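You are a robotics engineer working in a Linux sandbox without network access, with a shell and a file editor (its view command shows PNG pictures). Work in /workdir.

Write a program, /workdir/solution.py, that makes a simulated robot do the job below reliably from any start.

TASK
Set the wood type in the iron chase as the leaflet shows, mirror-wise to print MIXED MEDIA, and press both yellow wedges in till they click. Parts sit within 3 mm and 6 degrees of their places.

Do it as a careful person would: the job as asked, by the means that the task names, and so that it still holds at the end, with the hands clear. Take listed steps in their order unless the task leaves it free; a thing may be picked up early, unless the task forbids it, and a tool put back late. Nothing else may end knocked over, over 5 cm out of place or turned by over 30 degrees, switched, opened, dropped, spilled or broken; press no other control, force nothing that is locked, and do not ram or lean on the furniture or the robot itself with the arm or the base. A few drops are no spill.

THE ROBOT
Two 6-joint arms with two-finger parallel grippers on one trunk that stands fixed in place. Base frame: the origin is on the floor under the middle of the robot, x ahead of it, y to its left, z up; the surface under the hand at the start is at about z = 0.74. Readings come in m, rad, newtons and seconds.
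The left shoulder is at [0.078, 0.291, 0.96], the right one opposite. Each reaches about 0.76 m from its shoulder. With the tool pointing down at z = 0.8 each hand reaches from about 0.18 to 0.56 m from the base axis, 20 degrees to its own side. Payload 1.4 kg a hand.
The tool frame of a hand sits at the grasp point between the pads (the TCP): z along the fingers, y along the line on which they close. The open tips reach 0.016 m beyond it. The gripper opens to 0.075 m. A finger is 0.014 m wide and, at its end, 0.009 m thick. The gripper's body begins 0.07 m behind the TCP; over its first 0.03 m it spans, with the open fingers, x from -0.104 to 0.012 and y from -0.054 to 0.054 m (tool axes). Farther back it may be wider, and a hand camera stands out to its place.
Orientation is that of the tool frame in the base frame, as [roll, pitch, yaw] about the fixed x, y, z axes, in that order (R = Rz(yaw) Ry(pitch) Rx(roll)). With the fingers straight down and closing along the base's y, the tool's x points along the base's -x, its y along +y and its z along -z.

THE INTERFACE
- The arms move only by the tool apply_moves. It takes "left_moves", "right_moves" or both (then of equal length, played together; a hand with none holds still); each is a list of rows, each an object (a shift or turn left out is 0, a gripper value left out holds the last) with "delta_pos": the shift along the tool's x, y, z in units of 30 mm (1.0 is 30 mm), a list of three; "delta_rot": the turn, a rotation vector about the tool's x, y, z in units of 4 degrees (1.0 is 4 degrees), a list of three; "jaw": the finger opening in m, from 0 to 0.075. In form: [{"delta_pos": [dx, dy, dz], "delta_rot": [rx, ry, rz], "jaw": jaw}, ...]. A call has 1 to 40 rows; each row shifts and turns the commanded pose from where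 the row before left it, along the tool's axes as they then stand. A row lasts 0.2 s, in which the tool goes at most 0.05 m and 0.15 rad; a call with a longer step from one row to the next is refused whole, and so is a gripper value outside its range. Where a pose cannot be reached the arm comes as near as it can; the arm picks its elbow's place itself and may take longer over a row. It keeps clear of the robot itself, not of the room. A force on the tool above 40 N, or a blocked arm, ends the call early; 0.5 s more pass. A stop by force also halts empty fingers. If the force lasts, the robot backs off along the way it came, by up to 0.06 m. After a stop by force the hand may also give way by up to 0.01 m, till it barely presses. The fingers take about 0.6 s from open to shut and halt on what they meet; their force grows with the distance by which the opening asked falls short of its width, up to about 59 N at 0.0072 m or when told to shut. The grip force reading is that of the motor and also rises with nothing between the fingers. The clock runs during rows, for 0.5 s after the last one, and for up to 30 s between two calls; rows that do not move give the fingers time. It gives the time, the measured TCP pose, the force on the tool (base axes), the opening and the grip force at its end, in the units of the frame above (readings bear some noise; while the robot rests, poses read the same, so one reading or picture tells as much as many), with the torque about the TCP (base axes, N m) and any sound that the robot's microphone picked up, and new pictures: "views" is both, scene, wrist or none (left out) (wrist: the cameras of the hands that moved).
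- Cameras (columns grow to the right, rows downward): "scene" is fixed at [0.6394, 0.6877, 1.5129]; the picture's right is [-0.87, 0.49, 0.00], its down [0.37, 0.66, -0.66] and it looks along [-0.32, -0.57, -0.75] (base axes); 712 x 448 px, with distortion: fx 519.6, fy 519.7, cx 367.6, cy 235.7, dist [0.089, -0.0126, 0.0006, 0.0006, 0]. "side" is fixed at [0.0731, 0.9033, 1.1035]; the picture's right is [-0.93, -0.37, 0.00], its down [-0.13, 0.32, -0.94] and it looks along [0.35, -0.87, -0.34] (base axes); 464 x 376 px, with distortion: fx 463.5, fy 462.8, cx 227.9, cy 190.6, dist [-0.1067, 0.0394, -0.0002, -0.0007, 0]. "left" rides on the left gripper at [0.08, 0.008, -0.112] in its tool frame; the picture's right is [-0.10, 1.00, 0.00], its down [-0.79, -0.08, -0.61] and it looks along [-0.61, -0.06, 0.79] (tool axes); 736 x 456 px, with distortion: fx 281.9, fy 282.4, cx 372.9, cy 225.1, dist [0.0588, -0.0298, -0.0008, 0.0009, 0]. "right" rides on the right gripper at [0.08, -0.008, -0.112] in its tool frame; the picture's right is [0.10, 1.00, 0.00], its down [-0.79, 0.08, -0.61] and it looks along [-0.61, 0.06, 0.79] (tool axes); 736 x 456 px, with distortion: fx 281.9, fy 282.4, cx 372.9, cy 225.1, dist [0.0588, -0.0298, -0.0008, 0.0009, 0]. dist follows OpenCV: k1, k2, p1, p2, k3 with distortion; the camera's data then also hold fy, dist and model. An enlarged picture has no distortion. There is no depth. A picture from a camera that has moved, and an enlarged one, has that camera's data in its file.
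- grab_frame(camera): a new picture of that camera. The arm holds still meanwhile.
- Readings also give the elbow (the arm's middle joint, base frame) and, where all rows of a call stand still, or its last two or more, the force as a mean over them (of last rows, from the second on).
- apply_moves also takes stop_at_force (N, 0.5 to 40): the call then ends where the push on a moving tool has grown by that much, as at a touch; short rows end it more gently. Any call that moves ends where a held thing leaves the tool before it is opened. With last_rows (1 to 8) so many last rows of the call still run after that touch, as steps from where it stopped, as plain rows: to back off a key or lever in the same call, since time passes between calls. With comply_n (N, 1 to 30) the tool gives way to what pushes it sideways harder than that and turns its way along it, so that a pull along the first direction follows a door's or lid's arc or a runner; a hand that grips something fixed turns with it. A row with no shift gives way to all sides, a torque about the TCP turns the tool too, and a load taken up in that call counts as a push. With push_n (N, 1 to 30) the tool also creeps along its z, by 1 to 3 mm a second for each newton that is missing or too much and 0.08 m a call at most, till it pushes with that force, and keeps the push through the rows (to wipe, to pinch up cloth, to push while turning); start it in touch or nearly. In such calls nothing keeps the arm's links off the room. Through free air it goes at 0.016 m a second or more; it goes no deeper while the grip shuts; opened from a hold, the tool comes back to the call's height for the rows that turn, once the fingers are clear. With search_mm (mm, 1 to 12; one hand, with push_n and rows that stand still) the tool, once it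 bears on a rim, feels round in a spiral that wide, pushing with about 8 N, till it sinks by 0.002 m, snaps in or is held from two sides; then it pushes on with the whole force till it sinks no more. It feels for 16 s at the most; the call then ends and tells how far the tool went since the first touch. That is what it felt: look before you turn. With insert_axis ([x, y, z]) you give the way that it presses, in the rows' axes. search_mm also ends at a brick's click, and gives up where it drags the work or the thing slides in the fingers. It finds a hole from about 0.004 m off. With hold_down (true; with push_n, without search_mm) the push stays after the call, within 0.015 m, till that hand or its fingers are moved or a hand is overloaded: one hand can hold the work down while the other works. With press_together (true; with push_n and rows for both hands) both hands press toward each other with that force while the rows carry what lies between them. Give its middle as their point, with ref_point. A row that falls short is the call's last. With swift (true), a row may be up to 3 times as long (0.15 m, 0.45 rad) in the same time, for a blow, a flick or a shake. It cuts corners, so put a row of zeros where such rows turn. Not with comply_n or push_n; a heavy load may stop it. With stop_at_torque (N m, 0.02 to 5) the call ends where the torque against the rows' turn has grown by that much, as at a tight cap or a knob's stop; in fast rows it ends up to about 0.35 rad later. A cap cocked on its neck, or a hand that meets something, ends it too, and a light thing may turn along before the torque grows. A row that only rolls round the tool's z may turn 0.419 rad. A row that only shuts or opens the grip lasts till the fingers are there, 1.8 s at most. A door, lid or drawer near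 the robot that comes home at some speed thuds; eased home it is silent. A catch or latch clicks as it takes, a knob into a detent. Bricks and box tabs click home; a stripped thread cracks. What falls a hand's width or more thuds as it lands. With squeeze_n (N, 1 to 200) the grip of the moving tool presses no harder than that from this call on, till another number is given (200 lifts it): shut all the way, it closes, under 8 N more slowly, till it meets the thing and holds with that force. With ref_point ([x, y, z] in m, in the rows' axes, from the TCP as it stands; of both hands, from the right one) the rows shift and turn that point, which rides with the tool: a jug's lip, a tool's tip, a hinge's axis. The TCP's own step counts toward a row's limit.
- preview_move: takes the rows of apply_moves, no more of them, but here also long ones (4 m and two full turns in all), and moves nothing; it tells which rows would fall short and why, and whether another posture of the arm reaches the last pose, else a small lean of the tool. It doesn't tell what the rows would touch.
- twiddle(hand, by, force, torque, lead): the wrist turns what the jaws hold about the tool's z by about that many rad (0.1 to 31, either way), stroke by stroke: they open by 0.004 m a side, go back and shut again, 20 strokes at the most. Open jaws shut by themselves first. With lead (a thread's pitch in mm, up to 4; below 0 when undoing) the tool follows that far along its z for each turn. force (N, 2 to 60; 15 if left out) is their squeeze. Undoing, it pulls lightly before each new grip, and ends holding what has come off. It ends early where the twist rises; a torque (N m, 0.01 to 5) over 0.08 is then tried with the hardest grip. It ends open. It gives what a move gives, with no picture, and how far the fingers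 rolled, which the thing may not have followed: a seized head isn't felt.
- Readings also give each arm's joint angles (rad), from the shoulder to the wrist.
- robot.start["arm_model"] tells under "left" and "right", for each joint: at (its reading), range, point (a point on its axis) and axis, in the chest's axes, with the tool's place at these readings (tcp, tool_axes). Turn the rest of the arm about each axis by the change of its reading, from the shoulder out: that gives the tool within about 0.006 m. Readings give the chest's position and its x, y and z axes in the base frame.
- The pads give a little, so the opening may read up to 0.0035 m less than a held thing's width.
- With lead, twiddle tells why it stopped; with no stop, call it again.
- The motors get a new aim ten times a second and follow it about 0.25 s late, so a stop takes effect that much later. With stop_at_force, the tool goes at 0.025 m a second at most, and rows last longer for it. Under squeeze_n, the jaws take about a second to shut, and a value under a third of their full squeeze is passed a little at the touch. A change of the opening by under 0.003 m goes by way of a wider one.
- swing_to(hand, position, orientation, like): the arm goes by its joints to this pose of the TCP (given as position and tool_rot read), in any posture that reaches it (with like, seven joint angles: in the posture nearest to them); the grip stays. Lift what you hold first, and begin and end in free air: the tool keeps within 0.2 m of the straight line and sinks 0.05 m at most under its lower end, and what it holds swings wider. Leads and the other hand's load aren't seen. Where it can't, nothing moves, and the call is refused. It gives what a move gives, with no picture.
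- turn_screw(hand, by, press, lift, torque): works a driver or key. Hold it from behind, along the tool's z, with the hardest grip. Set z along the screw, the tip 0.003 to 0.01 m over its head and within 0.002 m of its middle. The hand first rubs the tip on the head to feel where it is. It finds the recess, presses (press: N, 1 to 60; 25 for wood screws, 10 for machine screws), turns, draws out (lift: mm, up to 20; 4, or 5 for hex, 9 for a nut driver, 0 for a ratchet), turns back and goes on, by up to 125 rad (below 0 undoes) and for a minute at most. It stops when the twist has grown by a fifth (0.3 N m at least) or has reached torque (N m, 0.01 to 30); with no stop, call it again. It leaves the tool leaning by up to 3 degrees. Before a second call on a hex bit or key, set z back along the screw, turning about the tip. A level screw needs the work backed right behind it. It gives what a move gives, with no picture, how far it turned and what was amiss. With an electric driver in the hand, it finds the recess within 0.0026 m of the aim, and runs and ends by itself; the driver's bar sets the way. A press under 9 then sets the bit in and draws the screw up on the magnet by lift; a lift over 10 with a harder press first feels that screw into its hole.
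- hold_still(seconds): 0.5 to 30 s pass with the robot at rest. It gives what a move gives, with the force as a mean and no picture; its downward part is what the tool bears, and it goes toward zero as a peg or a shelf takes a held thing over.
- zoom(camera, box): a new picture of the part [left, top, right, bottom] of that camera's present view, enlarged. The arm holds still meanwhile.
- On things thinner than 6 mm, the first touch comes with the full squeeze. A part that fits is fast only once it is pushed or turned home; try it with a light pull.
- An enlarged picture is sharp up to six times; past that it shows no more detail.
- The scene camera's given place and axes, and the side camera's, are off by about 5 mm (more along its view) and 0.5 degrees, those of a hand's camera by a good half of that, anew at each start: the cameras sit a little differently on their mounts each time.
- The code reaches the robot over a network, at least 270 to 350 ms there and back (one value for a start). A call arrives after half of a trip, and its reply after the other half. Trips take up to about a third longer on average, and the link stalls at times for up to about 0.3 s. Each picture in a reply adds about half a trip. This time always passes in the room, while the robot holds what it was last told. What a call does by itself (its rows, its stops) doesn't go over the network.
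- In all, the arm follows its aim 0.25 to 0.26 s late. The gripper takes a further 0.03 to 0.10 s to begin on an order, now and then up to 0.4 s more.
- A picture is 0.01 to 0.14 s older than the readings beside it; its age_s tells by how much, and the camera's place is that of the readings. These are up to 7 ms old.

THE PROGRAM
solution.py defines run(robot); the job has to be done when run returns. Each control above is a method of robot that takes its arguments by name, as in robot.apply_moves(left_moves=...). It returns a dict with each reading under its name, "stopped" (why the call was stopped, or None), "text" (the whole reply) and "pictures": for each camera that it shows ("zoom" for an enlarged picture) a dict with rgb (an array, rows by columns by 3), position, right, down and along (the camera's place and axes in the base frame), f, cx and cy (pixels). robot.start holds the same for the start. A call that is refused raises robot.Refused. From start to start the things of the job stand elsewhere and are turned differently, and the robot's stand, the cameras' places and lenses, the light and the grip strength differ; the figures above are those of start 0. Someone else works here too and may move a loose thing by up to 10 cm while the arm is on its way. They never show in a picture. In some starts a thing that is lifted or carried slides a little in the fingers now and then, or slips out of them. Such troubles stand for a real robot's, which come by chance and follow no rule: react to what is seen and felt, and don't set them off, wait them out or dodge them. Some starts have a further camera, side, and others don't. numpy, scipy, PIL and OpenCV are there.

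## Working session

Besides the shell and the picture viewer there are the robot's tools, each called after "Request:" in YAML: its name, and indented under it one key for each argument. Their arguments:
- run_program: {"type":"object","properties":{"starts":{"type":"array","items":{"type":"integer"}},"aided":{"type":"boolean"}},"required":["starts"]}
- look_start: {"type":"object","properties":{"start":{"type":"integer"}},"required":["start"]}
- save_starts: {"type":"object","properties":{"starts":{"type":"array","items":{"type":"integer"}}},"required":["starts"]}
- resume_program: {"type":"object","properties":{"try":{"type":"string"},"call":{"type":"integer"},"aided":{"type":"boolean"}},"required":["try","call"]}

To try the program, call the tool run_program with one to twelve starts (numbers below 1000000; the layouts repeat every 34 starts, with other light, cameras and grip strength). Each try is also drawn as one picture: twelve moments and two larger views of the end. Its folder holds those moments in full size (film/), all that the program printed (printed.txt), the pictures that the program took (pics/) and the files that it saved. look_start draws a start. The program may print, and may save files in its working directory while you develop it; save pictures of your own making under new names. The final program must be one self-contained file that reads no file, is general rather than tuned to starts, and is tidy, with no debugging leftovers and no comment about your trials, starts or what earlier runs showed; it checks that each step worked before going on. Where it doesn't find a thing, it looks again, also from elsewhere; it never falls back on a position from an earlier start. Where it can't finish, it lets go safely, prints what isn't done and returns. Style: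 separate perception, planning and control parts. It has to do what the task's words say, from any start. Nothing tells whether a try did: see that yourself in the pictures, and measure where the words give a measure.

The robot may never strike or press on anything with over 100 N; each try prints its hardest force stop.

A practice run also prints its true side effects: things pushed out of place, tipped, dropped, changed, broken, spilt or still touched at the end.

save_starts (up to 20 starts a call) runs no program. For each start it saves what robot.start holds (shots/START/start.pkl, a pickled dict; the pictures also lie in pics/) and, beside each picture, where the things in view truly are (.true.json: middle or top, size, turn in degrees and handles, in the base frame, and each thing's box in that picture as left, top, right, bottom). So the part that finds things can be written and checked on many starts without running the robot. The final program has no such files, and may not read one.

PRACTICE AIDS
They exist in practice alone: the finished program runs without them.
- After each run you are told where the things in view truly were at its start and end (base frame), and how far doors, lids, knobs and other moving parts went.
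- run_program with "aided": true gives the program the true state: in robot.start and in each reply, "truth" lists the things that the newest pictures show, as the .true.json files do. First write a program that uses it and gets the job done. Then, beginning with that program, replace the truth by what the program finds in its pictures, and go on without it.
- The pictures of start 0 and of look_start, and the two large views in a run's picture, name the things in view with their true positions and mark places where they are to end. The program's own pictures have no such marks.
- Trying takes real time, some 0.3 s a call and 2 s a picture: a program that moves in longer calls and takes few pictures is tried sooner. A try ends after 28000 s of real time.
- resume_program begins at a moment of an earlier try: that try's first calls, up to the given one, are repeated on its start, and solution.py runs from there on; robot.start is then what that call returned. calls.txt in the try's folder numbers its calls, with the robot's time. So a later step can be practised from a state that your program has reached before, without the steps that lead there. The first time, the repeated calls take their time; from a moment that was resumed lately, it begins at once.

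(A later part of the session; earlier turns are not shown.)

Request:
run_program:
  starts: [2880,2915,2950,2985,3020,3055]

```text
start 2880: the program ran to its end; ended at 862 s after 393 calls; force stops 0; side effects: none; picture: runs/057_start2880/film.png
truly, at the start (base frame, m): iron chase middle [0.374, 0.076, 0.754], turned -90.0 degrees; letter m block middle [0.537, 0.298, 0.758], turned 60.0 degrees; letter i block middle [0.471, 0.047, 0.758], turned -163.0 degrees; letter x block middle [0.255, 0.409, 0.755], turned -26.0 degrees; letter e block middle [0.428, -0.298, 0.758], turned -4.0 degrees; letter d block middle [0.426, 0.425, 0.758], turned -117.0 degrees; red diamond block middle [0.535, -0.058, 0.758], turned -12.0 degrees; blue star block middle [0.27, 0.076, 0.757], turned 83.0 degrees; letter m block middle [0.409, 0.286, 0.758], turned 107.0 degrees; letter e block middle [0.472, -0.225, 0.758], turned -154.0 degrees; letter d block middle [0.278, 0.274, 0.758], turned -153.0 degrees; letter i block middle [0.301, -0.089, 0.758], turned 33.0 degrees; letter a block middle [0.491, 0.44, 0.758], turned -40.0 degrees; spacing bar middle [0.519, 0.075, 0.752], turned -88.0 degrees; yellow wedge middle [0.335, 0.414, 0.756], turned 116.0 degrees; yellow wedge middle [0.548, -0.267, 0.756], turned -50.0 degrees
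truly, at the end (base frame, m): iron chase middle [0.374, 0.076, 0.754], turned -90.0 degrees; letter m block middle [0.344, 0.031, 0.763], turned -90.0 degrees; letter i block middle [0.345, 0.111, 0.763], turned 90.0 degrees; letter x block middle [0.404, 0.05, 0.763], turned -90.0 degrees; letter e block middle [0.345, 0.062, 0.763], turned -90.0 degrees; letter d block middle [0.345, 0.088, 0.763], turned -90.0 degrees; red diamond block middle [0.404, 0.135, 0.763], turned 89.0 degrees; blue star block middle [0.344, -0.002, 0.763], turned 90.0 degrees; letter m block middle [0.403, 0.0, 0.763], turned -90.0 degrees; letter e block middle [0.404, 0.077, 0.763], turned -90.0 degrees; letter d block middle [0.404, 0.104, 0.763], turned -90.0 degrees; letter i block middle [0.404, 0.026, 0.763], turned 90.0 degrees; letter a block middle [0.345, 0.136, 0.763], turned -90.0 degrees; spacing bar middle [0.374, 0.076, 0.757], turned -91.0 degrees; yellow wedge middle [0.404, 0.161, 0.762], turned -90.0 degrees; yellow wedge middle [0.346, 0.162, 0.762], turned 90.0 degrees
Setback: the letter D does not sit right.
The type is set and both wedges have clicked.

start 2915: the program ran to its end; ended at 987 s after 462 calls; force stops 0; side effects: none; picture: runs/057_start2915/film.png
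truly, at the start (base frame, m): iron chase middle [0.479, 0.166, 0.754], turned -90.0 degrees; letter m block middle [0.589, 0.337, 0.758], turned -109.0 degrees; letter i block middle [0.502, -0.162, 0.758], turned 173.0 degrees; letter x block middle [0.352, 0.165, 0.752], turned 125.0 degrees; letter e block middle [0.52, -0.106, 0.758], turned 109.0 degrees; letter d block middle [0.667, 0.405, 0.758], turned 89.0 degrees; red diamond block middle [0.681, -0.11, 0.758], turned 139.0 degrees; blue star block middle [0.442, -0.138, 0.758], turned -73.0 degrees; letter m block middle [0.434, 0.502, 0.758], turned 116.0 degrees; letter e block middle [0.541, -0.231, 0.756], turned 15.0 degrees; letter d block middle [0.51, 0.436, 0.758], turned -20.0 degrees; letter i block middle [0.568, 0.185, 0.758], turned -8.0 degrees; letter a block middle [0.534, 0.508, 0.758], turned -17.0 degrees; spacing bar middle [0.624, 0.166, 0.752], turned -88.0 degrees; yellow wedge middle [0.674, 0.305, 0.756], turned 178.0 degrees; yellow wedge middle [0.495, -0.025, 0.756], turned -26.0 degrees
truly, at the end (base frame, m): iron chase middle [0.48, 0.165, 0.754], turned -90.0 degrees; letter m block middle [0.45, 0.121, 0.763], turned -90.0 degrees; letter i block middle [0.45, 0.2, 0.763], turned 90.0 degrees; letter x block middle [0.509, 0.14, 0.763], turned 90.0 degrees; letter e block middle [0.45, 0.151, 0.763], turned -90.0 degrees; letter d block middle [0.451, 0.178, 0.763], turned -90.0 degrees; red diamond block middle [0.509, 0.225, 0.763], turned -90.0 degrees; blue star block middle [0.451, 0.087, 0.763], turned -90.0 degrees; letter m block middle [0.509, 0.09, 0.763], turned -90.0 degrees; letter e block middle [0.509, 0.167, 0.763], turned -90.0 degrees; letter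 d block middle [0.509, 0.194, 0.763], turned -90.0 degrees; letter i block middle [0.509, 0.116, 0.763], turned -90.0 degrees; letter a block middle [0.45, 0.225, 0.763], turned -90.0 degrees; spacing bar middle [0.48, 0.165, 0.757], turned 90.0 degrees; yellow wedge middle [0.451, 0.251, 0.762], turned 90.0 degrees; yellow wedge middle [0.509, 0.251, 0.762], turned -91.0 degrees
Setback: the letter E lies otherwise than thought.
The type is set and both wedges have clicked.

start 2950: the program ran to its end; ended at 1000 s after 473 calls; force stops 0; side effects: none; picture: runs/057_start2950/film.png
truly, at the start (base frame, m): iron chase middle [0.332, 0.15, 0.754], turned -90.0 degrees; letter m block middle [0.479, 0.264, 0.758], turned -57.0 degrees; letter i block middle [0.446, -0.231, 0.758], turned -174.0 degrees; letter x block middle [0.374, 0.325, 0.758], turned 76.0 degrees; letter e block middle [0.436, -0.087, 0.758], turned 70.0 degrees; letter d block middle [0.212, 0.341, 0.755], turned 140.0 degrees; red diamond block middle [0.536, -0.141, 0.758], turned -24.0 degrees; blue star block middle [0.291, -0.209, 0.758], turned -117.0 degrees; letter m block middle [0.339, 0.497, 0.758], turned 157.0 degrees; letter e block middle [0.494, -0.249, 0.756], turned 138.0 degrees; letter d block middle [0.215, 0.226, 0.754], turned 170.0 degrees; letter i block middle [0.254, -0.127, 0.758], turned -168.0 degrees; letter a block middle [0.235, 0.448, 0.758], turned 100.0 degrees; spacing bar middle [0.483, 0.124, 0.752], turned -52.0 degrees; yellow wedge middle [0.401, 0.567, 0.748], turned -68.0 degrees; yellow wedge middle [0.376, -0.261, 0.748], turned -116.0 degrees
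truly, at the end (base frame, m): iron chase middle [0.332, 0.15, 0.754], turned -90.0 degrees; letter m block middle [0.362, 0.074, 0.763], turned -90.0 degrees; letter i block middle [0.362, 0.1, 0.763], turned -90.0 degrees; letter x block middle [0.362, 0.124, 0.763], turned -90.0 degrees; letter e block middle [0.303, 0.135, 0.763], turned -90.0 degrees; letter d block middle [0.303, 0.162, 0.763], turned -90.0 degrees; red diamond block middle [0.362, 0.209, 0.763], turned 90.0 degrees; blue star block middle [0.303, 0.071, 0.763], turned -90.0 degrees; letter m block middle [0.303, 0.105, 0.763], turned -90.0 degrees; letter e block middle [0.362, 0.151, 0.763], turned -90.0 degrees; letter d block middle [0.362, 0.178, 0.763], turned -90.0 degrees; letter i block middle [0.303, 0.184, 0.763], turned -90.0 degrees; letter a block middle [0.303, 0.209, 0.763], turned -90.0 degrees; spacing bar middle [0.333, 0.149, 0.757], turned -90.0 degrees; yellow wedge middle [0.362, 0.235, 0.762], turned -90.0 degrees; yellow wedge middle [0.303, 0.235, 0.762], turned 90.0 degrees
Setback: the yellow wedge lies otherwise than thought.
Setback: the yellow wedge lies otherwise than thought.
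Setback: the yellow wedge lies otherwise than thought.
Setback: the letter I lies otherwise than thought.
The type is set and both wedges have clicked.

start 2985: the program ran to its end; ended at 797 s after 292 calls; force stops 0; side effects: none; picture: runs/057_start2985/film.png
truly, at the start (base frame, m): iron chase middle [0.482, 0.1, 0.754], turned -90.0 degrees; letter m block middle [0.361, 0.336, 0.754], turned 95.0 degrees; letter i block middle [0.534, -0.082, 0.758], turned 105.0 degrees; letter x block middle [0.531, 0.506, 0.755], turned 129.0 degrees; letter e block middle [0.358, -0.221, 0.752], turned 10.0 degrees; letter d block middle [0.628, 0.411, 0.758], turned -11.0 degrees; red diamond block middle [0.48, -0.215, 0.758], turned -114.0 degrees; blue star block middle [0.523, -0.142, 0.758], turned 3.0 degrees; letter m block middle [0.406, 0.456, 0.758], turned -138.0 degrees; letter e block middle [0.654, -0.231, 0.758], turned 120.0 degrees; letter d block middle [0.357, 0.074, 0.754], turned -122.0 degrees; letter i block middle [0.552, -0.261, 0.758], turned -79.0 degrees; letter a block middle [0.596, 0.169, 0.758], turned 77.0 degrees; spacing bar middle [0.657, 0.036, 0.752], turned 103.0 degrees; yellow wedge middle [0.523, 0.26, 0.756], turned -64.0 degrees; yellow wedge middle [0.454, -0.07, 0.756], turned 148.0 degrees
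truly, at the end (base frame, m): iron chase middle [0.482, 0.1, 0.754], turned -90.0 degrees; letter m block middle [0.512, 0.024, 0.763], turned -90.0 degrees; letter i block middle [0.512, 0.051, 0.763], turned 90.0 degrees; letter x block middle [0.512, 0.074, 0.763], turned 90.0 degrees; letter e block middle [0.595, 0.167, 0.758], turned 100.0 degrees; letter d block middle [0.628, 0.411, 0.758], turned -11.0 degrees; red diamond block middle [0.48, -0.215, 0.758], turned -114.0 degrees; blue star block middle [0.523, -0.142, 0.758], turned 3.0 degrees; letter m block middle [0.406, 0.456, 0.758], turned -138.0 degrees; letter e block middle [0.51, 0.102, 0.763], turned -90.0 degrees; letter d block middle [0.512, 0.128, 0.763], turned -90.0 degrees; letter i block middle [0.552, -0.261, 0.758], turned -79.0 degrees; letter a block middle [0.591, 0.072, 0.758], turned 77.0 degrees; spacing bar middle [0.657, 0.036, 0.752], turned 103.0 degrees; yellow wedge middle [0.523, 0.26, 0.756], turned -64.0 degrees; yellow wedge middle [0.454, -0.07, 0.756], turned 148.0 degrees
Setback: the red diamond is not where it was.
Setback: the letter E lies otherwise than thought.
Setback: the letter E lies otherwise than thought.
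Setback: the red diamond is not where it was.
Setback: the red diamond is not where it was.
Setback: the red diamond is not where it was.
Setback: the red diamond is not where it was.
Setback: the red diamond is not where it was.
Setback: the red diamond is not where it was.
Setback: the red diamond is not where it was.
Setback: the red diamond is not where it was.
Setback: the red diamond is not where it was.
Setback: the red diamond is not where it was.
Setback: the red diamond is not where it was.
Setback: the red diamond is not where it was.
Stopped, since the work makes no headway.
Not done: red diamond (far row), spacing bar (middle row), blue star (near row), letter M (near row), letter E (near row), letter D (near row), letter I (near row), letter A (near row), yellow wedge (far row), yellow wedge (near row).

start 3020: the program ran to its end; ended at 1140 s after 514 calls; force stops 0; side effects: none; picture: runs/057_start3020/film.png
truly, at the start (base frame, m): iron chase middle [0.512, -0.045, 0.754], turned -92.0 degrees; letter m block middle [0.302, 0.385, 0.752], turned -9.0 degrees; letter i block middle [0.321, 0.011, 0.755], turned -131.0 degrees; letter x block middle [0.563, 0.361, 0.758], turned -178.0 degrees; letter e block middle [0.594, -0.187, 0.758], turned 94.0 degrees; letter d block middle [0.488, 0.487, 0.758], turned -124.0 degrees; red diamond block middle [0.32, -0.19, 0.756], turned -43.0 degrees; blue star block middle [0.474, -0.205, 0.758], turned -56.0 degrees; letter m block middle [0.615, 0.293, 0.758], turned 2.0 degrees; letter e block middle [0.388, -0.194, 0.758], turned -45.0 degrees; letter d block middle [0.309, 0.261, 0.755], turned 120.0 degrees; letter i block middle [0.429, -0.273, 0.758], turned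 39.0 degrees; letter a block middle [0.38, 0.332, 0.758], turned 39.0 degrees; spacing bar middle [0.624, -0.018, 0.752], turned -97.0 degrees; yellow wedge middle [0.324, 0.124, 0.755], turned -51.0 degrees; yellow wedge middle [0.501, -0.352, 0.75], turned -22.0 degrees
truly, at the end (base frame, m): iron chase middle [0.513, -0.045, 0.754], turned -92.0 degrees; letter m block middle [0.539, -0.122, 0.763], turned -92.0 degrees; letter i block middle [0.54, -0.096, 0.763], turned -92.0 degrees; letter x block middle [0.541, -0.072, 0.763], turned -92.0 degrees; letter e block middle [0.483, -0.058, 0.763], turned -92.0 degrees; letter d block middle [0.484, -0.032, 0.763], turned -92.0 degrees; red diamond block middle [0.545, 0.013, 0.763], turned 88.0 degrees; blue star block middle [0.48, -0.122, 0.763], turned 88.0 degrees; letter m block middle [0.481, -0.089, 0.763], turned -92.0 degrees; letter e block middle [0.542, -0.045, 0.763], turned -92.0 degrees; letter d block middle [0.543, -0.018, 0.763], turned -92.0 degrees; letter i block middle [0.485, -0.009, 0.763], turned 88.0 degrees; letter a block middle [0.486, 0.016, 0.763], turned -92.0 degrees; spacing bar middle [0.513, -0.046, 0.757], turned -93.0 degrees; yellow wedge middle [0.545, 0.039, 0.762], turned 88.0 degrees; yellow wedge middle [0.487, 0.041, 0.762], turned -93.0 degrees
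The type is set and both wedges have clicked.

start 3055: the program ran to its end; ended at 937 s after 469 calls; force stops 0; side effects: none; picture: runs/057_start3055/film.png
truly, at the start (base frame, m): iron chase middle [0.432, 0.125, 0.754], turned -17.0 degrees; letter m block middle [0.464, 0.423, 0.758], turned 96.0 degrees; letter i block middle [0.35, -0.159, 0.758], turned -80.0 degrees; letter x block middle [0.387, 0.406, 0.758], turned 156.0 degrees; letter e block middle [0.59, 0.247, 0.758], turned 165.0 degrees; letter d block middle [0.608, 0.336, 0.758], turned -90.0 degrees; red diamond block middle [0.382, -0.091, 0.758], turned -100.0 degrees; blue star block middle [0.438, -0.271, 0.758], turned -85.0 degrees; letter m block middle [0.59, 0.414, 0.758], turned -21.0 degrees; letter e block middle [0.571, -0.176, 0.758], turned -112.0 degrees; letter d block middle [0.403, -0.03, 0.758], turned 25.0 degrees; letter i block middle [0.531, -0.267, 0.758], turned 66.0 degrees; letter a block middle [0.467, 0.498, 0.756], turned -161.0 degrees; spacing bar middle [0.601, 0.032, 0.752], turned -102.0 degrees; yellow wedge middle [0.463, 0.33, 0.756], turned 89.0 degrees; yellow wedge middle [0.493, -0.046, 0.756], turned 168.0 degrees
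truly, at the end (base frame, m): iron chase middle [0.433, 0.125, 0.754], turned -17.0 degrees; letter m block middle [0.514, 0.132, 0.763], turned -17.0 degrees; letter i block middle [0.488, 0.14, 0.763], turned -17.0 degrees; letter x block middle [0.466, 0.146, 0.763], turned 163.0 degrees; letter e block middle [0.439, 0.154, 0.763], turned -17.0 degrees; letter d block middle [0.412, 0.1, 0.763], turned -17.0 degrees; red diamond block middle [0.384, 0.171, 0.763], turned -17.0 degrees; blue star block middle [0.499, 0.075, 0.763], turned -17.0 degrees; letter m block middle [0.467, 0.084, 0.763], turned -17.0 degrees; letter e block middle [0.438, 0.093, 0.763], turned -17.0 degrees; letter d block middle [0.414, 0.162, 0.763], turned -17.0 degrees; letter i block middle [0.391, 0.107, 0.763], turned -17.0 degrees; letter a block middle [0.367, 0.114, 0.763], turned -17.0 degrees; spacing bar middle [0.433, 0.125, 0.757], turned 163.0 degrees; yellow wedge middle [0.359, 0.178, 0.762], turned -16.0 degrees; yellow wedge middle [0.342, 0.122, 0.762], turned 163.0 degrees
The type is set and both wedges have clicked.
```

View /workdir/runs/057_start2985/film.png

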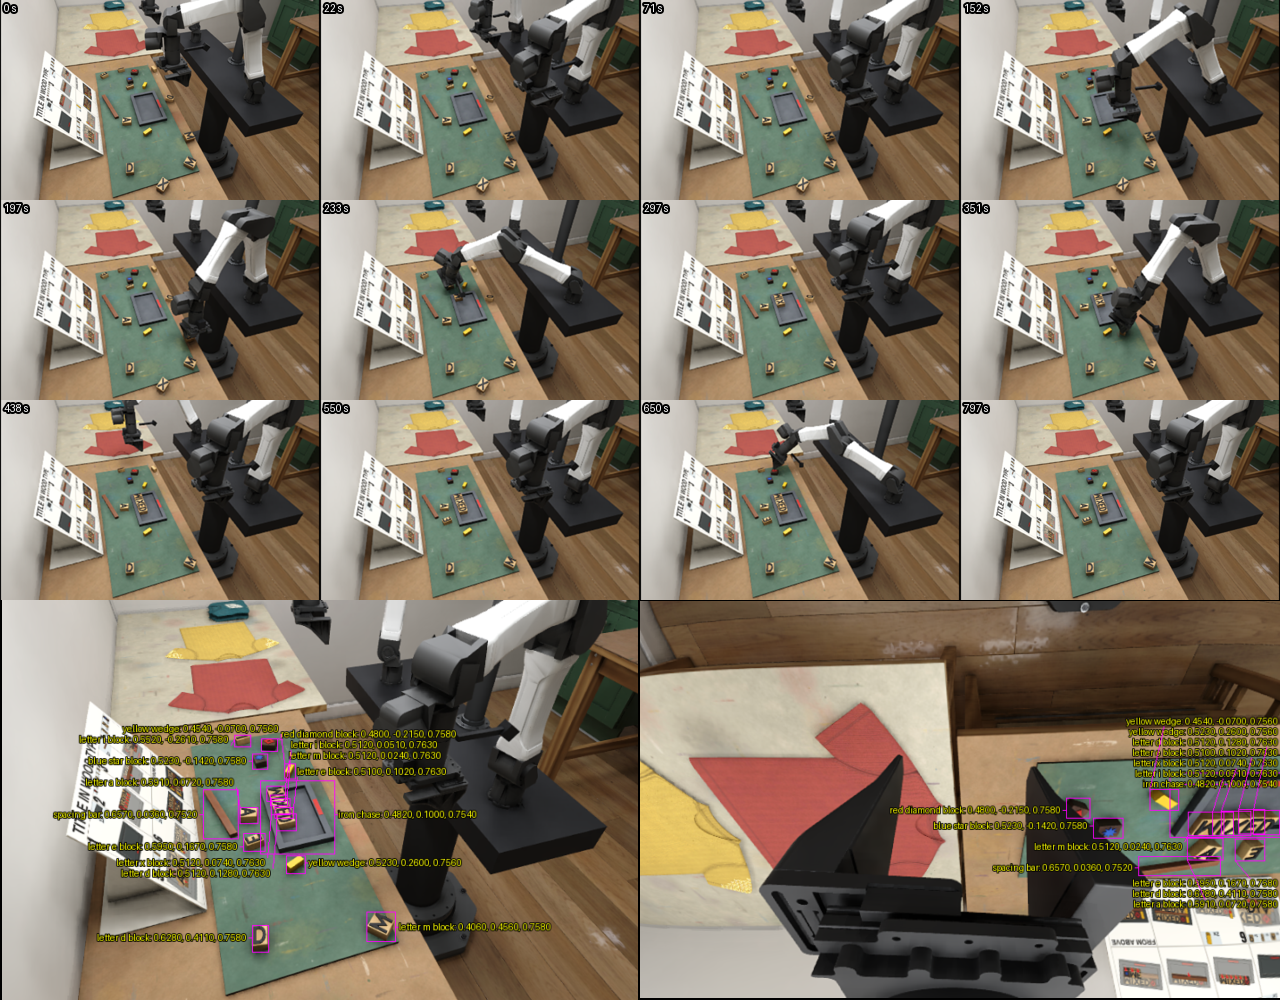

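```bash
cd /workdir && ls runs/057_start2985 runs/057_start2985/pics | head -150 && cat runs/057_start2985/printed.txt && wc -l src/* && cat /tmp/v11.py
```

```text
runs/057_start2985:
calls.txt
film
film.png
pics
printed.txt
solution.py

runs/057_start2985/pics:
000_left.json
000_left.png
000_right.json
000_right.png
000_scene.json
000_scene.png
000_side.json
000_side.png
005_left.json
005_left.png
006_zoom.json
006_zoom.png
007_zoom.json
007_zoom.png
009_left.json
009_left.png
011_zoom.json
011_zoom.png
012_zoom.json
012_zoom.png
016_right.json
016_right.png
017_zoom.json
017_zoom.png
018_zoom.json
018_zoom.png
020_right.json
020_right.png
022_zoom.json
022_zoom.png
023_zoom.json
023_zoom.png
027_zoom.json
027_zoom.png
031_zoom.json
031_zoom.png
035_zoom.json
035_zoom.png
039_zoom.json
039_zoom.png
042_zoom.json
042_zoom.png
046_zoom.json
046_zoom.png
048_zoom.json
048_zoom.png
051_zoom.json
051_zoom.png
054_zoom.json
054_zoom.png
056_zoom.json
056_zoom.png
058_zoom.json
058_zoom.png
062_zoom.json
062_zoom.png
064_zoom.json
064_zoom.png
068_zoom.json
068_zoom.png
070_zoom.json
070_zoom.png
075_zoom.json
075_zoom.png
077_zoom.json
077_zoom.png
082_zoom.json
082_zoom.png
086_zoom.json
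086_zoom.png
088_zoom.json
088_zoom.png
090_zoom.json
090_zoom.png
097_zoom.json
097_zoom.png
099_zoom.json
099_zoom.png
103_zoom.json
103_zoom.png
106_zoom.json
106_zoom.png
108_zoom.json
108_zoom.png
111_zoom.json
111_zoom.png
116_zoom.json
116_zoom.png
119_zoom.json
119_zoom.png
122_zoom.json
122_zoom.png
125_zoom.json
125_zoom.png
129_zoom.json
129_zoom.png
131_zoom.json
131_zoom.png
135_zoom.json
135_zoom.png
138_zoom.json
138_zoom.png
143_zoom.json
143_zoom.png
147_zoom.json
147_zoom.png
149_zoom.json
149_zoom.png
153_zoom.json
153_zoom.png
155_zoom.json
155_zoom.png
161_zoom.json
161_zoom.png
163_zoom.json
163_zoom.png
165_zoom.json
165_zoom.png
171_zoom.json
171_zoom.png
174_zoom.json
174_zoom.png
177_zoom.json
177_zoom.png
180_zoom.json
180_zoom.png
183_zoom.json
183_zoom.png
185_zoom.json
185_zoom.png
189_zoom.json
189_zoom.png
191_zoom.json
191_zoom.png
194_zoom.json
194_zoom.png
198_zoom.json
198_zoom.png
200_zoom.json
200_zoom.png
203_zoom.json
Setback: the red diamond is not where it was.
Setback: the letter E lies otherwise than thought.
Setback: the letter E lies otherwise than thought.
Setback: the red diamond is not where it was.
Setback: the red diamond is not where it was.
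Setback: the red diamond is not where it was.
Setback: the red diamond is not where it was.
Setback: the red diamond is not where it was.
Setback: the red diamond is not where it was.
Setback: the red diamond is not where it was.
Setback: the red diamond is not where it was.
Setback: the red diamond is not where it was.
Setback: the red diamond is not where it was.
Setback: the red diamond is not where it was.
Setback: the red diamond is not where it was.
Stopped, since the work makes no headway.
Not done: red diamond (far row), spacing bar (middle row), blue star (near row), letter M (near row), letter E (near row), letter D (near row), letter I (near row), letter A (near row), yellow wedge (far row), yellow wedge (near row).
   113 src/a_geometry.py
   288 src/b_shapes.py
   213 src/c_edges.py
   257 src/d_search.py
   365 src/e_world.py
    88 src/f_kinematics.py
    32 src/g_calibration.py
   403 src/g_planning.py
   169 src/h_arm.py
   474 src/i_job.py
  2402 total
import glob,json,sys,numpy as np
from PIL import Image,ImageDraw
run=sys.argv[1];fs=sorted([g for g in glob.glob(f'/workdir/runs/{run}/pics/*.png') if '/000_' not in g],key=lambda g:int(g.split('/')[-1].split('_')[0]))
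J=[json.load(open(f[:-4]+'.json')) for f in fs]
if len(sys.argv)==2:
    print(J[30].keys());print(' '.join(f"{i}:{round(j['f'])}" for i,j in enumerate(J)))
else:
    ids=eval(sys.argv[2]);W,H=368,228;n=4;im=Image.new('RGB',(W*n,H*((len(ids)+n-1)//n)))
        t=Image.open(fs[i]).convert('RGB').resize((W,H));ImageDraw.Draw(t).text((3,3),f"{i} {np.round(J[i]['position'],2)}",fill=(255,255,0));im.paste(t,(k%n*W,k//n*H))
    im.save('/tmp/v11.png')
```

```bash
cd /workdir && cat src/a_geometry.py src/b_shapes.py
```

```text
"""Sets wood type in a chase, mirror-wise, and locks both rows with their wedges.

Lengths are in metres, angles in radians, poses are 4 x 4 matrices.  The frame of the chase and of
each part has its origin under the middle, x along the rows, y toward the top of the letters, z up.
"""
import copy
import itertools
from collections import Counter, defaultdict
from contextlib import suppress
from dataclasses import dataclass, field

import cv2
import numpy as np
from scipy.optimize import least_squares
from scipy.spatial.transform import Rotation

cv2.setNumThreads(1)

MM = 0.001
DEG = np.pi / 180
X, Y, Z = np.eye(3)


# ======================================================================================
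# Geometry
# ======================================================================================

def rotation(vector):
    return cv2.Rodrigues(np.array(vector, float))[0]


def rotation_vector(matrix):
    return Rotation.from_matrix(matrix[:3, :3]).as_rotvec()


def pose(position=(0, 0, 0), matrix=None):
    result = np.eye(4)
    result[:3, 3] = position
    if matrix is not None:
        result[:3, :3] = matrix
    return result


def shift(x=0.0, y=0.0, z=0.0):
    return pose((x, y, z))


def turn(axis, angle):
    return pose(matrix=rotation(axis * angle))


def inverse(frame):
    return pose(-frame[:3, :3].T @ frame[:3, 3], frame[:3, :3].T)


def apply(frame, points):
    return np.asarray(points) @ frame[:3, :3].T + frame[:3, 3]


def from_twist(twist):
    return pose(twist[:3], rotation(twist[3:]))


def to_twist(frame):
    return np.r_[frame[:3, 3], rotation_vector(frame)]


def heading(frame):
    return np.arctan2(frame[1, 0], frame[0, 0])


def lean(frame):
    return np.arccos(np.clip(frame[2, 2], -1, 1))


def wrap(angle, period=2 * np.pi):
    return (angle + period / 2) % period - period / 2


def unit(vectors):
    vectors = np.asarray(vectors, float)
    return vectors / np.maximum(np.linalg.norm(vectors, axis=-1, keepdims=True), 1e-12)


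def distance(a, b):
    """Distance between the origins of two poses, seen from above."""
    return float(np.linalg.norm(a[:2, 3] - b[:2, 3]))


def mismatch(a, b):
    """How far two poses are apart, as the larger of the shift and of the turn's effect at a finger's length."""
    change = to_twist(inverse(a) @ b)
    return max(np.linalg.norm(change[:3]), 0.06 * np.linalg.norm(change[3:]))


def levelled(frame):
    return pose(frame[:3, 3]) @ turn(Z, heading(frame))


def raised(frame, height):
    return shift(z=height) @ frame


def about(point, motion):
    """The motion carried out around a point instead of the origin."""
    return pose(point) @ motion @ pose(-np.asarray(point))


def box_distance(box, points):
    """Distance of points from a (pose, low corner, high corner) box; negative inside."""
    frame, low, high = box
    beyond = np.abs((points - frame[:3, 3]) @ frame[:3, :3] - (low + high) / 2) - (high - low) / 2
    return np.linalg.norm(np.maximum(beyond, 0), axis=-1) + np.minimum(beyond.max(-1), 0)


# ======================================================================================
# The things of the job
# ======================================================================================

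ANY, BRIGHT, DARK = (0, 0, 0), (0.5, 0.3, 0.2), (-0.7, -0.3, 0)
WOOD, BROWN, RED, BLUE = (1.0, 0, -0.5), (1.3, -1.3, 0), (1, -0.5, 0), (-0.3, 0, 1)
YELLOW, IRON = (0.45, 0.35, -1.3), (0.3, -1.5, 1.4)
BODY_HEIGHT, RELIEF, STENCIL_CELL, STENCIL_SIZE = 21, 2, 0.25, 192


class Outline:
    """Points along the edges of a solid, each with the normals of its two faces.

    colour is the way the colour falls from the solid to what lies behind it, crease_colour the way
    it falls from the first face to the second.  An edge with relief belongs to a raised figure.
    cargo lists boxes that ride on the solid and may hide its edges, and stencil maps a raised
    letter, which may hide them too.
    """

    def __init__(self):
        self.rows, self.cargo, self.stencil = [], [], None

    def add(self, start, end, first, second, colour, crease_colour=ANY, radius=0.0, relief=0.0,
            trust=1.0, crease_trust=0.4, step=2.0):
        """Adds one edge; its measures are in millimetres."""
        start, end = np.array(start, float), np.array(end, float)
        length = np.linalg.norm(end - start)
        margin = min(0.4 * length, 0.7 + radius)
        count = max(1, round((length - 2 * margin) / step))
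        crease_trust *= 1 - unit(first) @ unit(second)
        for place in margin + (np.arange(count) + 0.5) / count * (length - 2 * margin):
            point = start + (end - start) * place / length
            self.rows.append([*point * MM, *(end - start) / length, *unit(first), *unit(second), *colour,
                              *crease_colour, radius * MM, relief * MM, trust, crease_trust])

    def add_prism(self, profile, low, high, axes=np.eye(3), **look):
        """A convex profile, counter-clockwise in the first two axes, drawn out along the third."""
        corners = np.c_[profile, np.zeros(len(profile))] @ axes
        up = axes[2]
        normals = unit(np.cross(np.roll(corners, -1, 0) - corners, up))
        for i, (a, b) in enumerate(zip(corners, np.roll(corners, -1, 0))):
            self.add(a + high * up, b + high * up, up, normals[i], **look)
            self.add(a + low * up, b + low * up, -up, normals[i], **look)
            self.add(a + low * up, a + high * up, normals[i - 1], normals[i], **look)

    def add_figure(self, polygon, top, relief, colour, **look):
        """A raised figure; its polygon runs counter-clockwise, that of a hole clockwise."""
        corners = np.c_[polygon, np.full(len(polygon), top)]
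        for a, b in zip(corners, np.roll(corners, -1, 0)):
            self.add(a, b, Z, np.cross(b - a, Z), colour, relief=relief, **look)

    def finish(self):
        table = np.array(self.rows)
        self.point, self.tangent, self.first, self.second, self.colour, self.crease_colour = \
            np.split(table[:, :18], 6, axis=1)
        self.radius, self.relief, self.trust, self.crease_trust = table[:, 18:].T
        return self

    def carrying(self, boxes):
        loaded = copy.copy(self)
        loaded.cargo = boxes
        return loaded


def rectangle(width, depth, y=0.0):
    return [(width / 2, y - depth / 2), (width / 2, y + depth / 2),
            (-width / 2, y + depth / 2), (-width / 2, y - depth / 2)]


def with_mirror_image(half):
    """Completes a polygon from its half at x >= 0, given upward."""
    return half + [(-x, y) for x, y in reversed(half) if x]


def with_lower_half(half):
    """Completes a polygon from its half at y >= 0, given from right to left."""
    return half + [(x, -y) for x, y in reversed(half) if y]


def half_ellipse(x, width, height):
    return [(x - width * np.sin(angle), height * np.cos(angle)) for angle in np.linspace(0, np.pi, 9)]


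@dataclass(eq=False)
class Kind:
    """A kind of part: its body's size, its edges, and the turn after which it looks the same."""
    name: str
    size: np.ndarray
    outline: Outline
    period: float

    def box(self, frame, margin=0.0):
        return frame, self.size * (-0.5, -0.5, 0) - margin, self.size * (0.5, 0.5, 1) + margin

    def points(self):
        """Points on the top and the underside of its body."""
        along = np.linspace(-0.5, 0.5, 3 + int(self.size[0] / 0.03))
        return np.array(list(itertools.product(along, (-0.5, 0, 0.5), (0, 1)))) * self.size

    def apart(self, frame, other):
        """How far its points are apart, at the most, between two poses."""
        return np.linalg.norm(apply(frame, self.points()) - apply(other, self.points()), axis=1).max()

    def resting(self, way):
        """Its pose when, turned this way, it has its middle over the origin and its lowest point level with it."""
        return shift(z=np.abs(way[2, :3]) @ self.size / 2) @ way @ shift(z=-self.size[2] / 2)

    def rests(self):
        """Its poses when it stands upright, lies on an end, on a side, or on its head."""
        ways = np.eye(4), turn(Y, np.pi / 2), turn(X, np.pi / 2), turn(Y, np.pi)
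        return [self.resting(way) for way in ways]

    def leans(self):
        """Its poses when it is propped up against something."""
        return [self.resting(turn(X, angle * DEG) @ turn(Z, side))
                for angle in (25, 45, 65) for side in np.arange(0, self.period - 0.01, 30 * DEG)]


def flips_of(kind):
    return [turn(Z, angle) for angle in np.arange(0, 6, kind.period)]


def nearest_alike(kind, frame, other):
    """Of the poses in which a part looks as it does in the frame, the one most like the other pose."""
    return max((frame @ flip for flip in flips_of(kind)), key=lambda way: way[:3, 0] @ other[:3, 0])


def block(name, width, figure, period=360, ink=DARK):
    outline, letter = Outline(), ink is DARK
    outline.add_prism(rectangle(width, 40), 0, BODY_HEIGHT, colour=WOOD if letter else ANY, radius=1.2,
                      trust=0.5, crease_trust=0.15)
    for polygon in figure:
        outline.add_figure(polygon, BODY_HEIGHT + RELIEF, RELIEF if letter else 0.2, ink, step=1.5)
    if letter:
        cells = [np.int32(np.array(polygon) / STENCIL_CELL + STENCIL_SIZE / 2) for polygon in figure]
        outline.stencil = cv2.fillPoly(np.zeros((STENCIL_SIZE,) * 2, np.uint8), cells, 1)
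    return Kind(name, np.array([width, 40, BODY_HEIGHT]) * MM, outline.finish(), period * DEG)


def wedge():
    outline = Outline()
    outline.add_prism([(5.3, 0), (8, 7.2), (8, 21), (-8, 21), (-8, 7.2), (-5.3, 0)], -19, 19,
                      np.array([X, Z, -Y]), colour=YELLOW, crease_trust=0.6, step=1.5)
    return Kind("yellow wedge", np.array([16, 38, 21]) * MM, outline.finish(), np.pi)


def spacing_bar():
    outline = Outline()
    outline.add_prism(rectangle(186, 18), 0, 13, colour=BROWN, crease_colour=BRIGHT, radius=0.5, step=3)
    return Kind("spacing bar", np.array([186, 18, 13]) * MM, outline.finish(), np.pi)


def chase():
    outline = Outline()
    for (width, depth), facing, colour, trust in ((220, 131.1), 1, IRON, 0.6), ((188.85, 100.2), -1, BRIGHT, 0.3):
        corners = np.c_[rectangle(width, depth), np.full(4, 16)]
        for a, b in zip(corners, np.roll(corners, -1, 0)):
            outline.add(a, b, Z, facing * np.cross(b - a, Z), colour, BRIGHT, trust=trust, crease_trust=1, step=4)
    outline.add_figure(rectangle(60, 11, -58.15), 17.3, 0.01, RED)
    return Kind("iron chase", np.array([220, 131.1, 16]) * MM, outline.finish(), 2 * np.pi)


LETTER_M = block("letter M", 36, [with_mirror_image(
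    [(0, -13.15), (9.87, 3.85), (9.87, -17.56), (15.72, -17.56), (15.72, 17.56), (11.02, 17.56), (0, -1.36)])])
LETTER_X = block("letter X", 30, [with_mirror_image(
    [(0, -5.31), (8.22, -17.68), (10.78, -17.68), (13.04, -16.17), (13.04, -14.44), (3.5, 0),
     (13.04, 14.44), (13.04, 16.17), (10.78, 17.68), (8.22, 17.68), (0, 5.31)])], 180)
LETTER_D = block("letter D", 28, [[(11.76, -17.64), (11.76, 17.64)] + half_ellipse(0.54, 12.21, 17.64),
                                  ([(5.88, -11.82), (5.88, 11.82)] + half_ellipse(1.27, 6.98, 11.82))[::-1]])
LETTER_A = block("letter A", 33, [with_mirror_image(
    [(0, -9.68), (6.19, -9.68), (9.24, -17.61), (12.16, -17.61), (14.49, -16.52), (14.49, -15.08), (2.01, 17.61)]),
    [(0, 6.61), (3.95, -3.82), (-3.95, -3.82)]])
LETTER_E = block("letter E", 25, [with_lower_half(
    [(10.21, 17.67), (-10.21, 17.67), (-10.21, 11.86), (4.31, 11.86), (4.31, 2.92), (-6.57, 2.92)])])
LETTER_I = block("letter I", 17, [rectangle(5.86, 35.28)], 180)
DIAMOND = block("red diamond", 34, [[(13.72, 0), (0, 17.31), (-13.72, 0), (0, -17.31)],
                                    [(5.54, 0), (0, -7.04), (-5.54, 0), (0, 7.04)]], 180, RED)
STAR = block("blue star", 31, [[(radius * np.cos(i * np.pi / 8), radius * np.sin(i * np.pi / 8))
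                                for i, radius in enumerate((14.1, 6.6) * 8)]], 180, BLUE)
WEDGE, BAR, CHASE = wedge(), spacing_bar(), chase()

MAT_TOP, MAT_HALF = 0.746, np.array([0.156, 0.39])
BED_HALF, BED_FLOOR, RED_MARK = np.array([94.4, 50.1]) * MM, 5 * MM, shift(y=-58.15 * MM)
LANE_WIDTH = 2 * BED_HALF[1] - LETTER_M.size[1] - BAR.size[1]
FAR_ROW = (LETTER_M, LETTER_I, LETTER_X, LETTER_E, LETTER_D, DIAMOND)
NEAR_ROW = (STAR, LETTER_M, LETTER_E, LETTER_D, LETTER_I, LETTER_A)
SMALL_KINDS = tuple(dict.fromkeys(FAR_ROW + NEAR_ROW + (WEDGE,)))


@dataclass(eq=False)
class Place:
    """Where a part belongs in the chase when all is pushed up into the far right corner."""
    kind: Kind
    frame: np.ndarray
    row: str


def row_places(kinds, row, far_side):
    end, places = BED_HALF[0], []
    for kind in kinds:
        width, depth, _ = kind.size
        places.append(Place(kind, shift(end - width / 2, far_side - depth / 2, BED_FLOOR), row))
        end -= width
    return places


def leaflet_order():
    """The far row, the bar, the near row, then the wedges; each row fills from its right end."""
    far = row_places(FAR_ROW + (WEDGE,), "far", BED_HALF[1])
    bar = row_places((BAR,), "middle", BED_HALF[1] - 40 * MM)
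    near = row_places(NEAR_ROW + (WEDGE,), "near", BED_HALF[1] - 58 * MM)
    return far[:-1] + bar + near[:-1] + far[-1:] + near[-1:]


PLACES = leaflet_order()
BAR_PLACE = next(place for place in PLACES if place.kind is BAR)
NEEDED = Counter(place.kind for place in PLACES)


def chase_boxes(frame):
    """The chase's floor and its four walls."""
    (x, y), (outer_x, outer_y, top) = BED_HALF, CHASE.size * (0.5, 0.5, 1)
    corners = [((-x, -y, 0), (x, y, BED_FLOOR)),
               ((x, -outer_y, 0), (outer_x, outer_y, top)), ((-outer_x, -outer_y, 0), (-x, outer_y, top)),
               ((-x, y, 0), (x, outer_y, top)), ((-x, -outer_y, 0), (x, -y, top))]
    return [(frame, np.array(low), np.array(high)) for low, high in corners]


# ======================================================================================
# The hand
# ======================================================================================

SIDES = {"left": 1, "right": -1}
FINGERTIP = np.array([0.8, 0, 15.6]) * MM
WIDEST = 0.075
FAR_POINTS = 33
# A finger takes up the room of a stair of boxes: each one's underside, back and thickness, in millimetres.
FINGER_STEPS = ((15.6, -7, 9), (6.4, -34, 9), (-15, -58, 19), (-37, -82, 27), (-58, -104, 27))
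CAMERA = np.array([0.08, 0, -0.1112])


def nominal_mount(side):
    sign = SIDES[side]
    axes = np.array([[-0.098 * sign, 0.9952, 0], [-0.7878, -0.0773 * sign, -0.6112],
                     [-0.6083, -0.0598 * sign, 0.7913]]).T
    return pose(CAMERA + 0.008 * sign * Y, Rotation.from_matrix(axes).as_matrix())


def on_finger(points, gap, sign):
    """Tool coordinates of points that are given in millimetres from one finger's pad."""
    return (np.array(points) * MM + (0, gap / 2, 0)) * (1, sign, 1)


def finger_outline(gap):
    outline, black = Outline(), (-0.3, -0.45, -0.25)
    outer = [(6.75, 2.06, 15.7), (6.9, 6.9, -12.23), (7.21, 18.14, -40)]
    inner = [(6.12, -0.12, 15.53), (-4.38, -0.26, 15.47), (-17.71, -0.3, 0), (-40.11, 1.24, -25)]
    for sign, (line, facing) in itertools.product((1, -1), ((outer, Y), (inner, -Y))):
        corners = on_finger(line, gap, sign) / MM
        for a, b in zip(corners, corners[1:]):
            outline.add(a, b, X, sign * facing, black, relief=0.001, step=1)
    return outline.finish()


def hand_hulls(gap):
    """Corners of convex pieces that together fill the fingers and the gripper's body."""
    tip = [(x, y, 15.6) for x in (6.5, -4.4) for y in (0, 2.1)]
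    middle = [(x, y, -12.2) for x in (7, -28.5) for y in (0, 7)]
    knee = [(x, y, -40) for x in (7.3, -56) for y in (0, 18.2)]
    root = [(x, y, -70) for x in (9, -92) for y in (0, 27)]
    pieces = [on_finger(piece, gap, sign) for sign in (1, -1)
              for piece in (tip + middle, middle + knee, knee + root)]
    return pieces + [np.array(list(itertools.product((12, -104), (-54, 54), (-70, -100)))) * MM]


def hand_points(gap):
    """Points spread over the outside of the fingers, the gripper's body and the camera."""
    finger = []
    for z, back, thickness in FINGER_STEPS:
        xs = np.linspace(7, back, 2 + (7 - back) // (8 if z > 0 else 16))
        finger += [(x, thickness, z) for x in xs] + [(x, 0, z) for x in (xs if z > 0 else xs[-2:])]
    body = list(itertools.product((12, -27, -65, -104), (-54, -18, 18, 54), (-70,)))
    body += list(itertools.product((12, -104), (-54, 54), (-100,))) + [(-75, 0, -190), (-75, 0, -140)]
    camera = [(x, y, z) for x, z in ((62, -108), (84, -102), (104, -118)) for y in (-25, 0, 25)]
    camera += [(39, -20, -105), (39, 20, -105)]
    return np.vstack([on_finger(finger, gap, 1), on_finger(finger, gap, -1), np.array(body + camera) * MM])
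```

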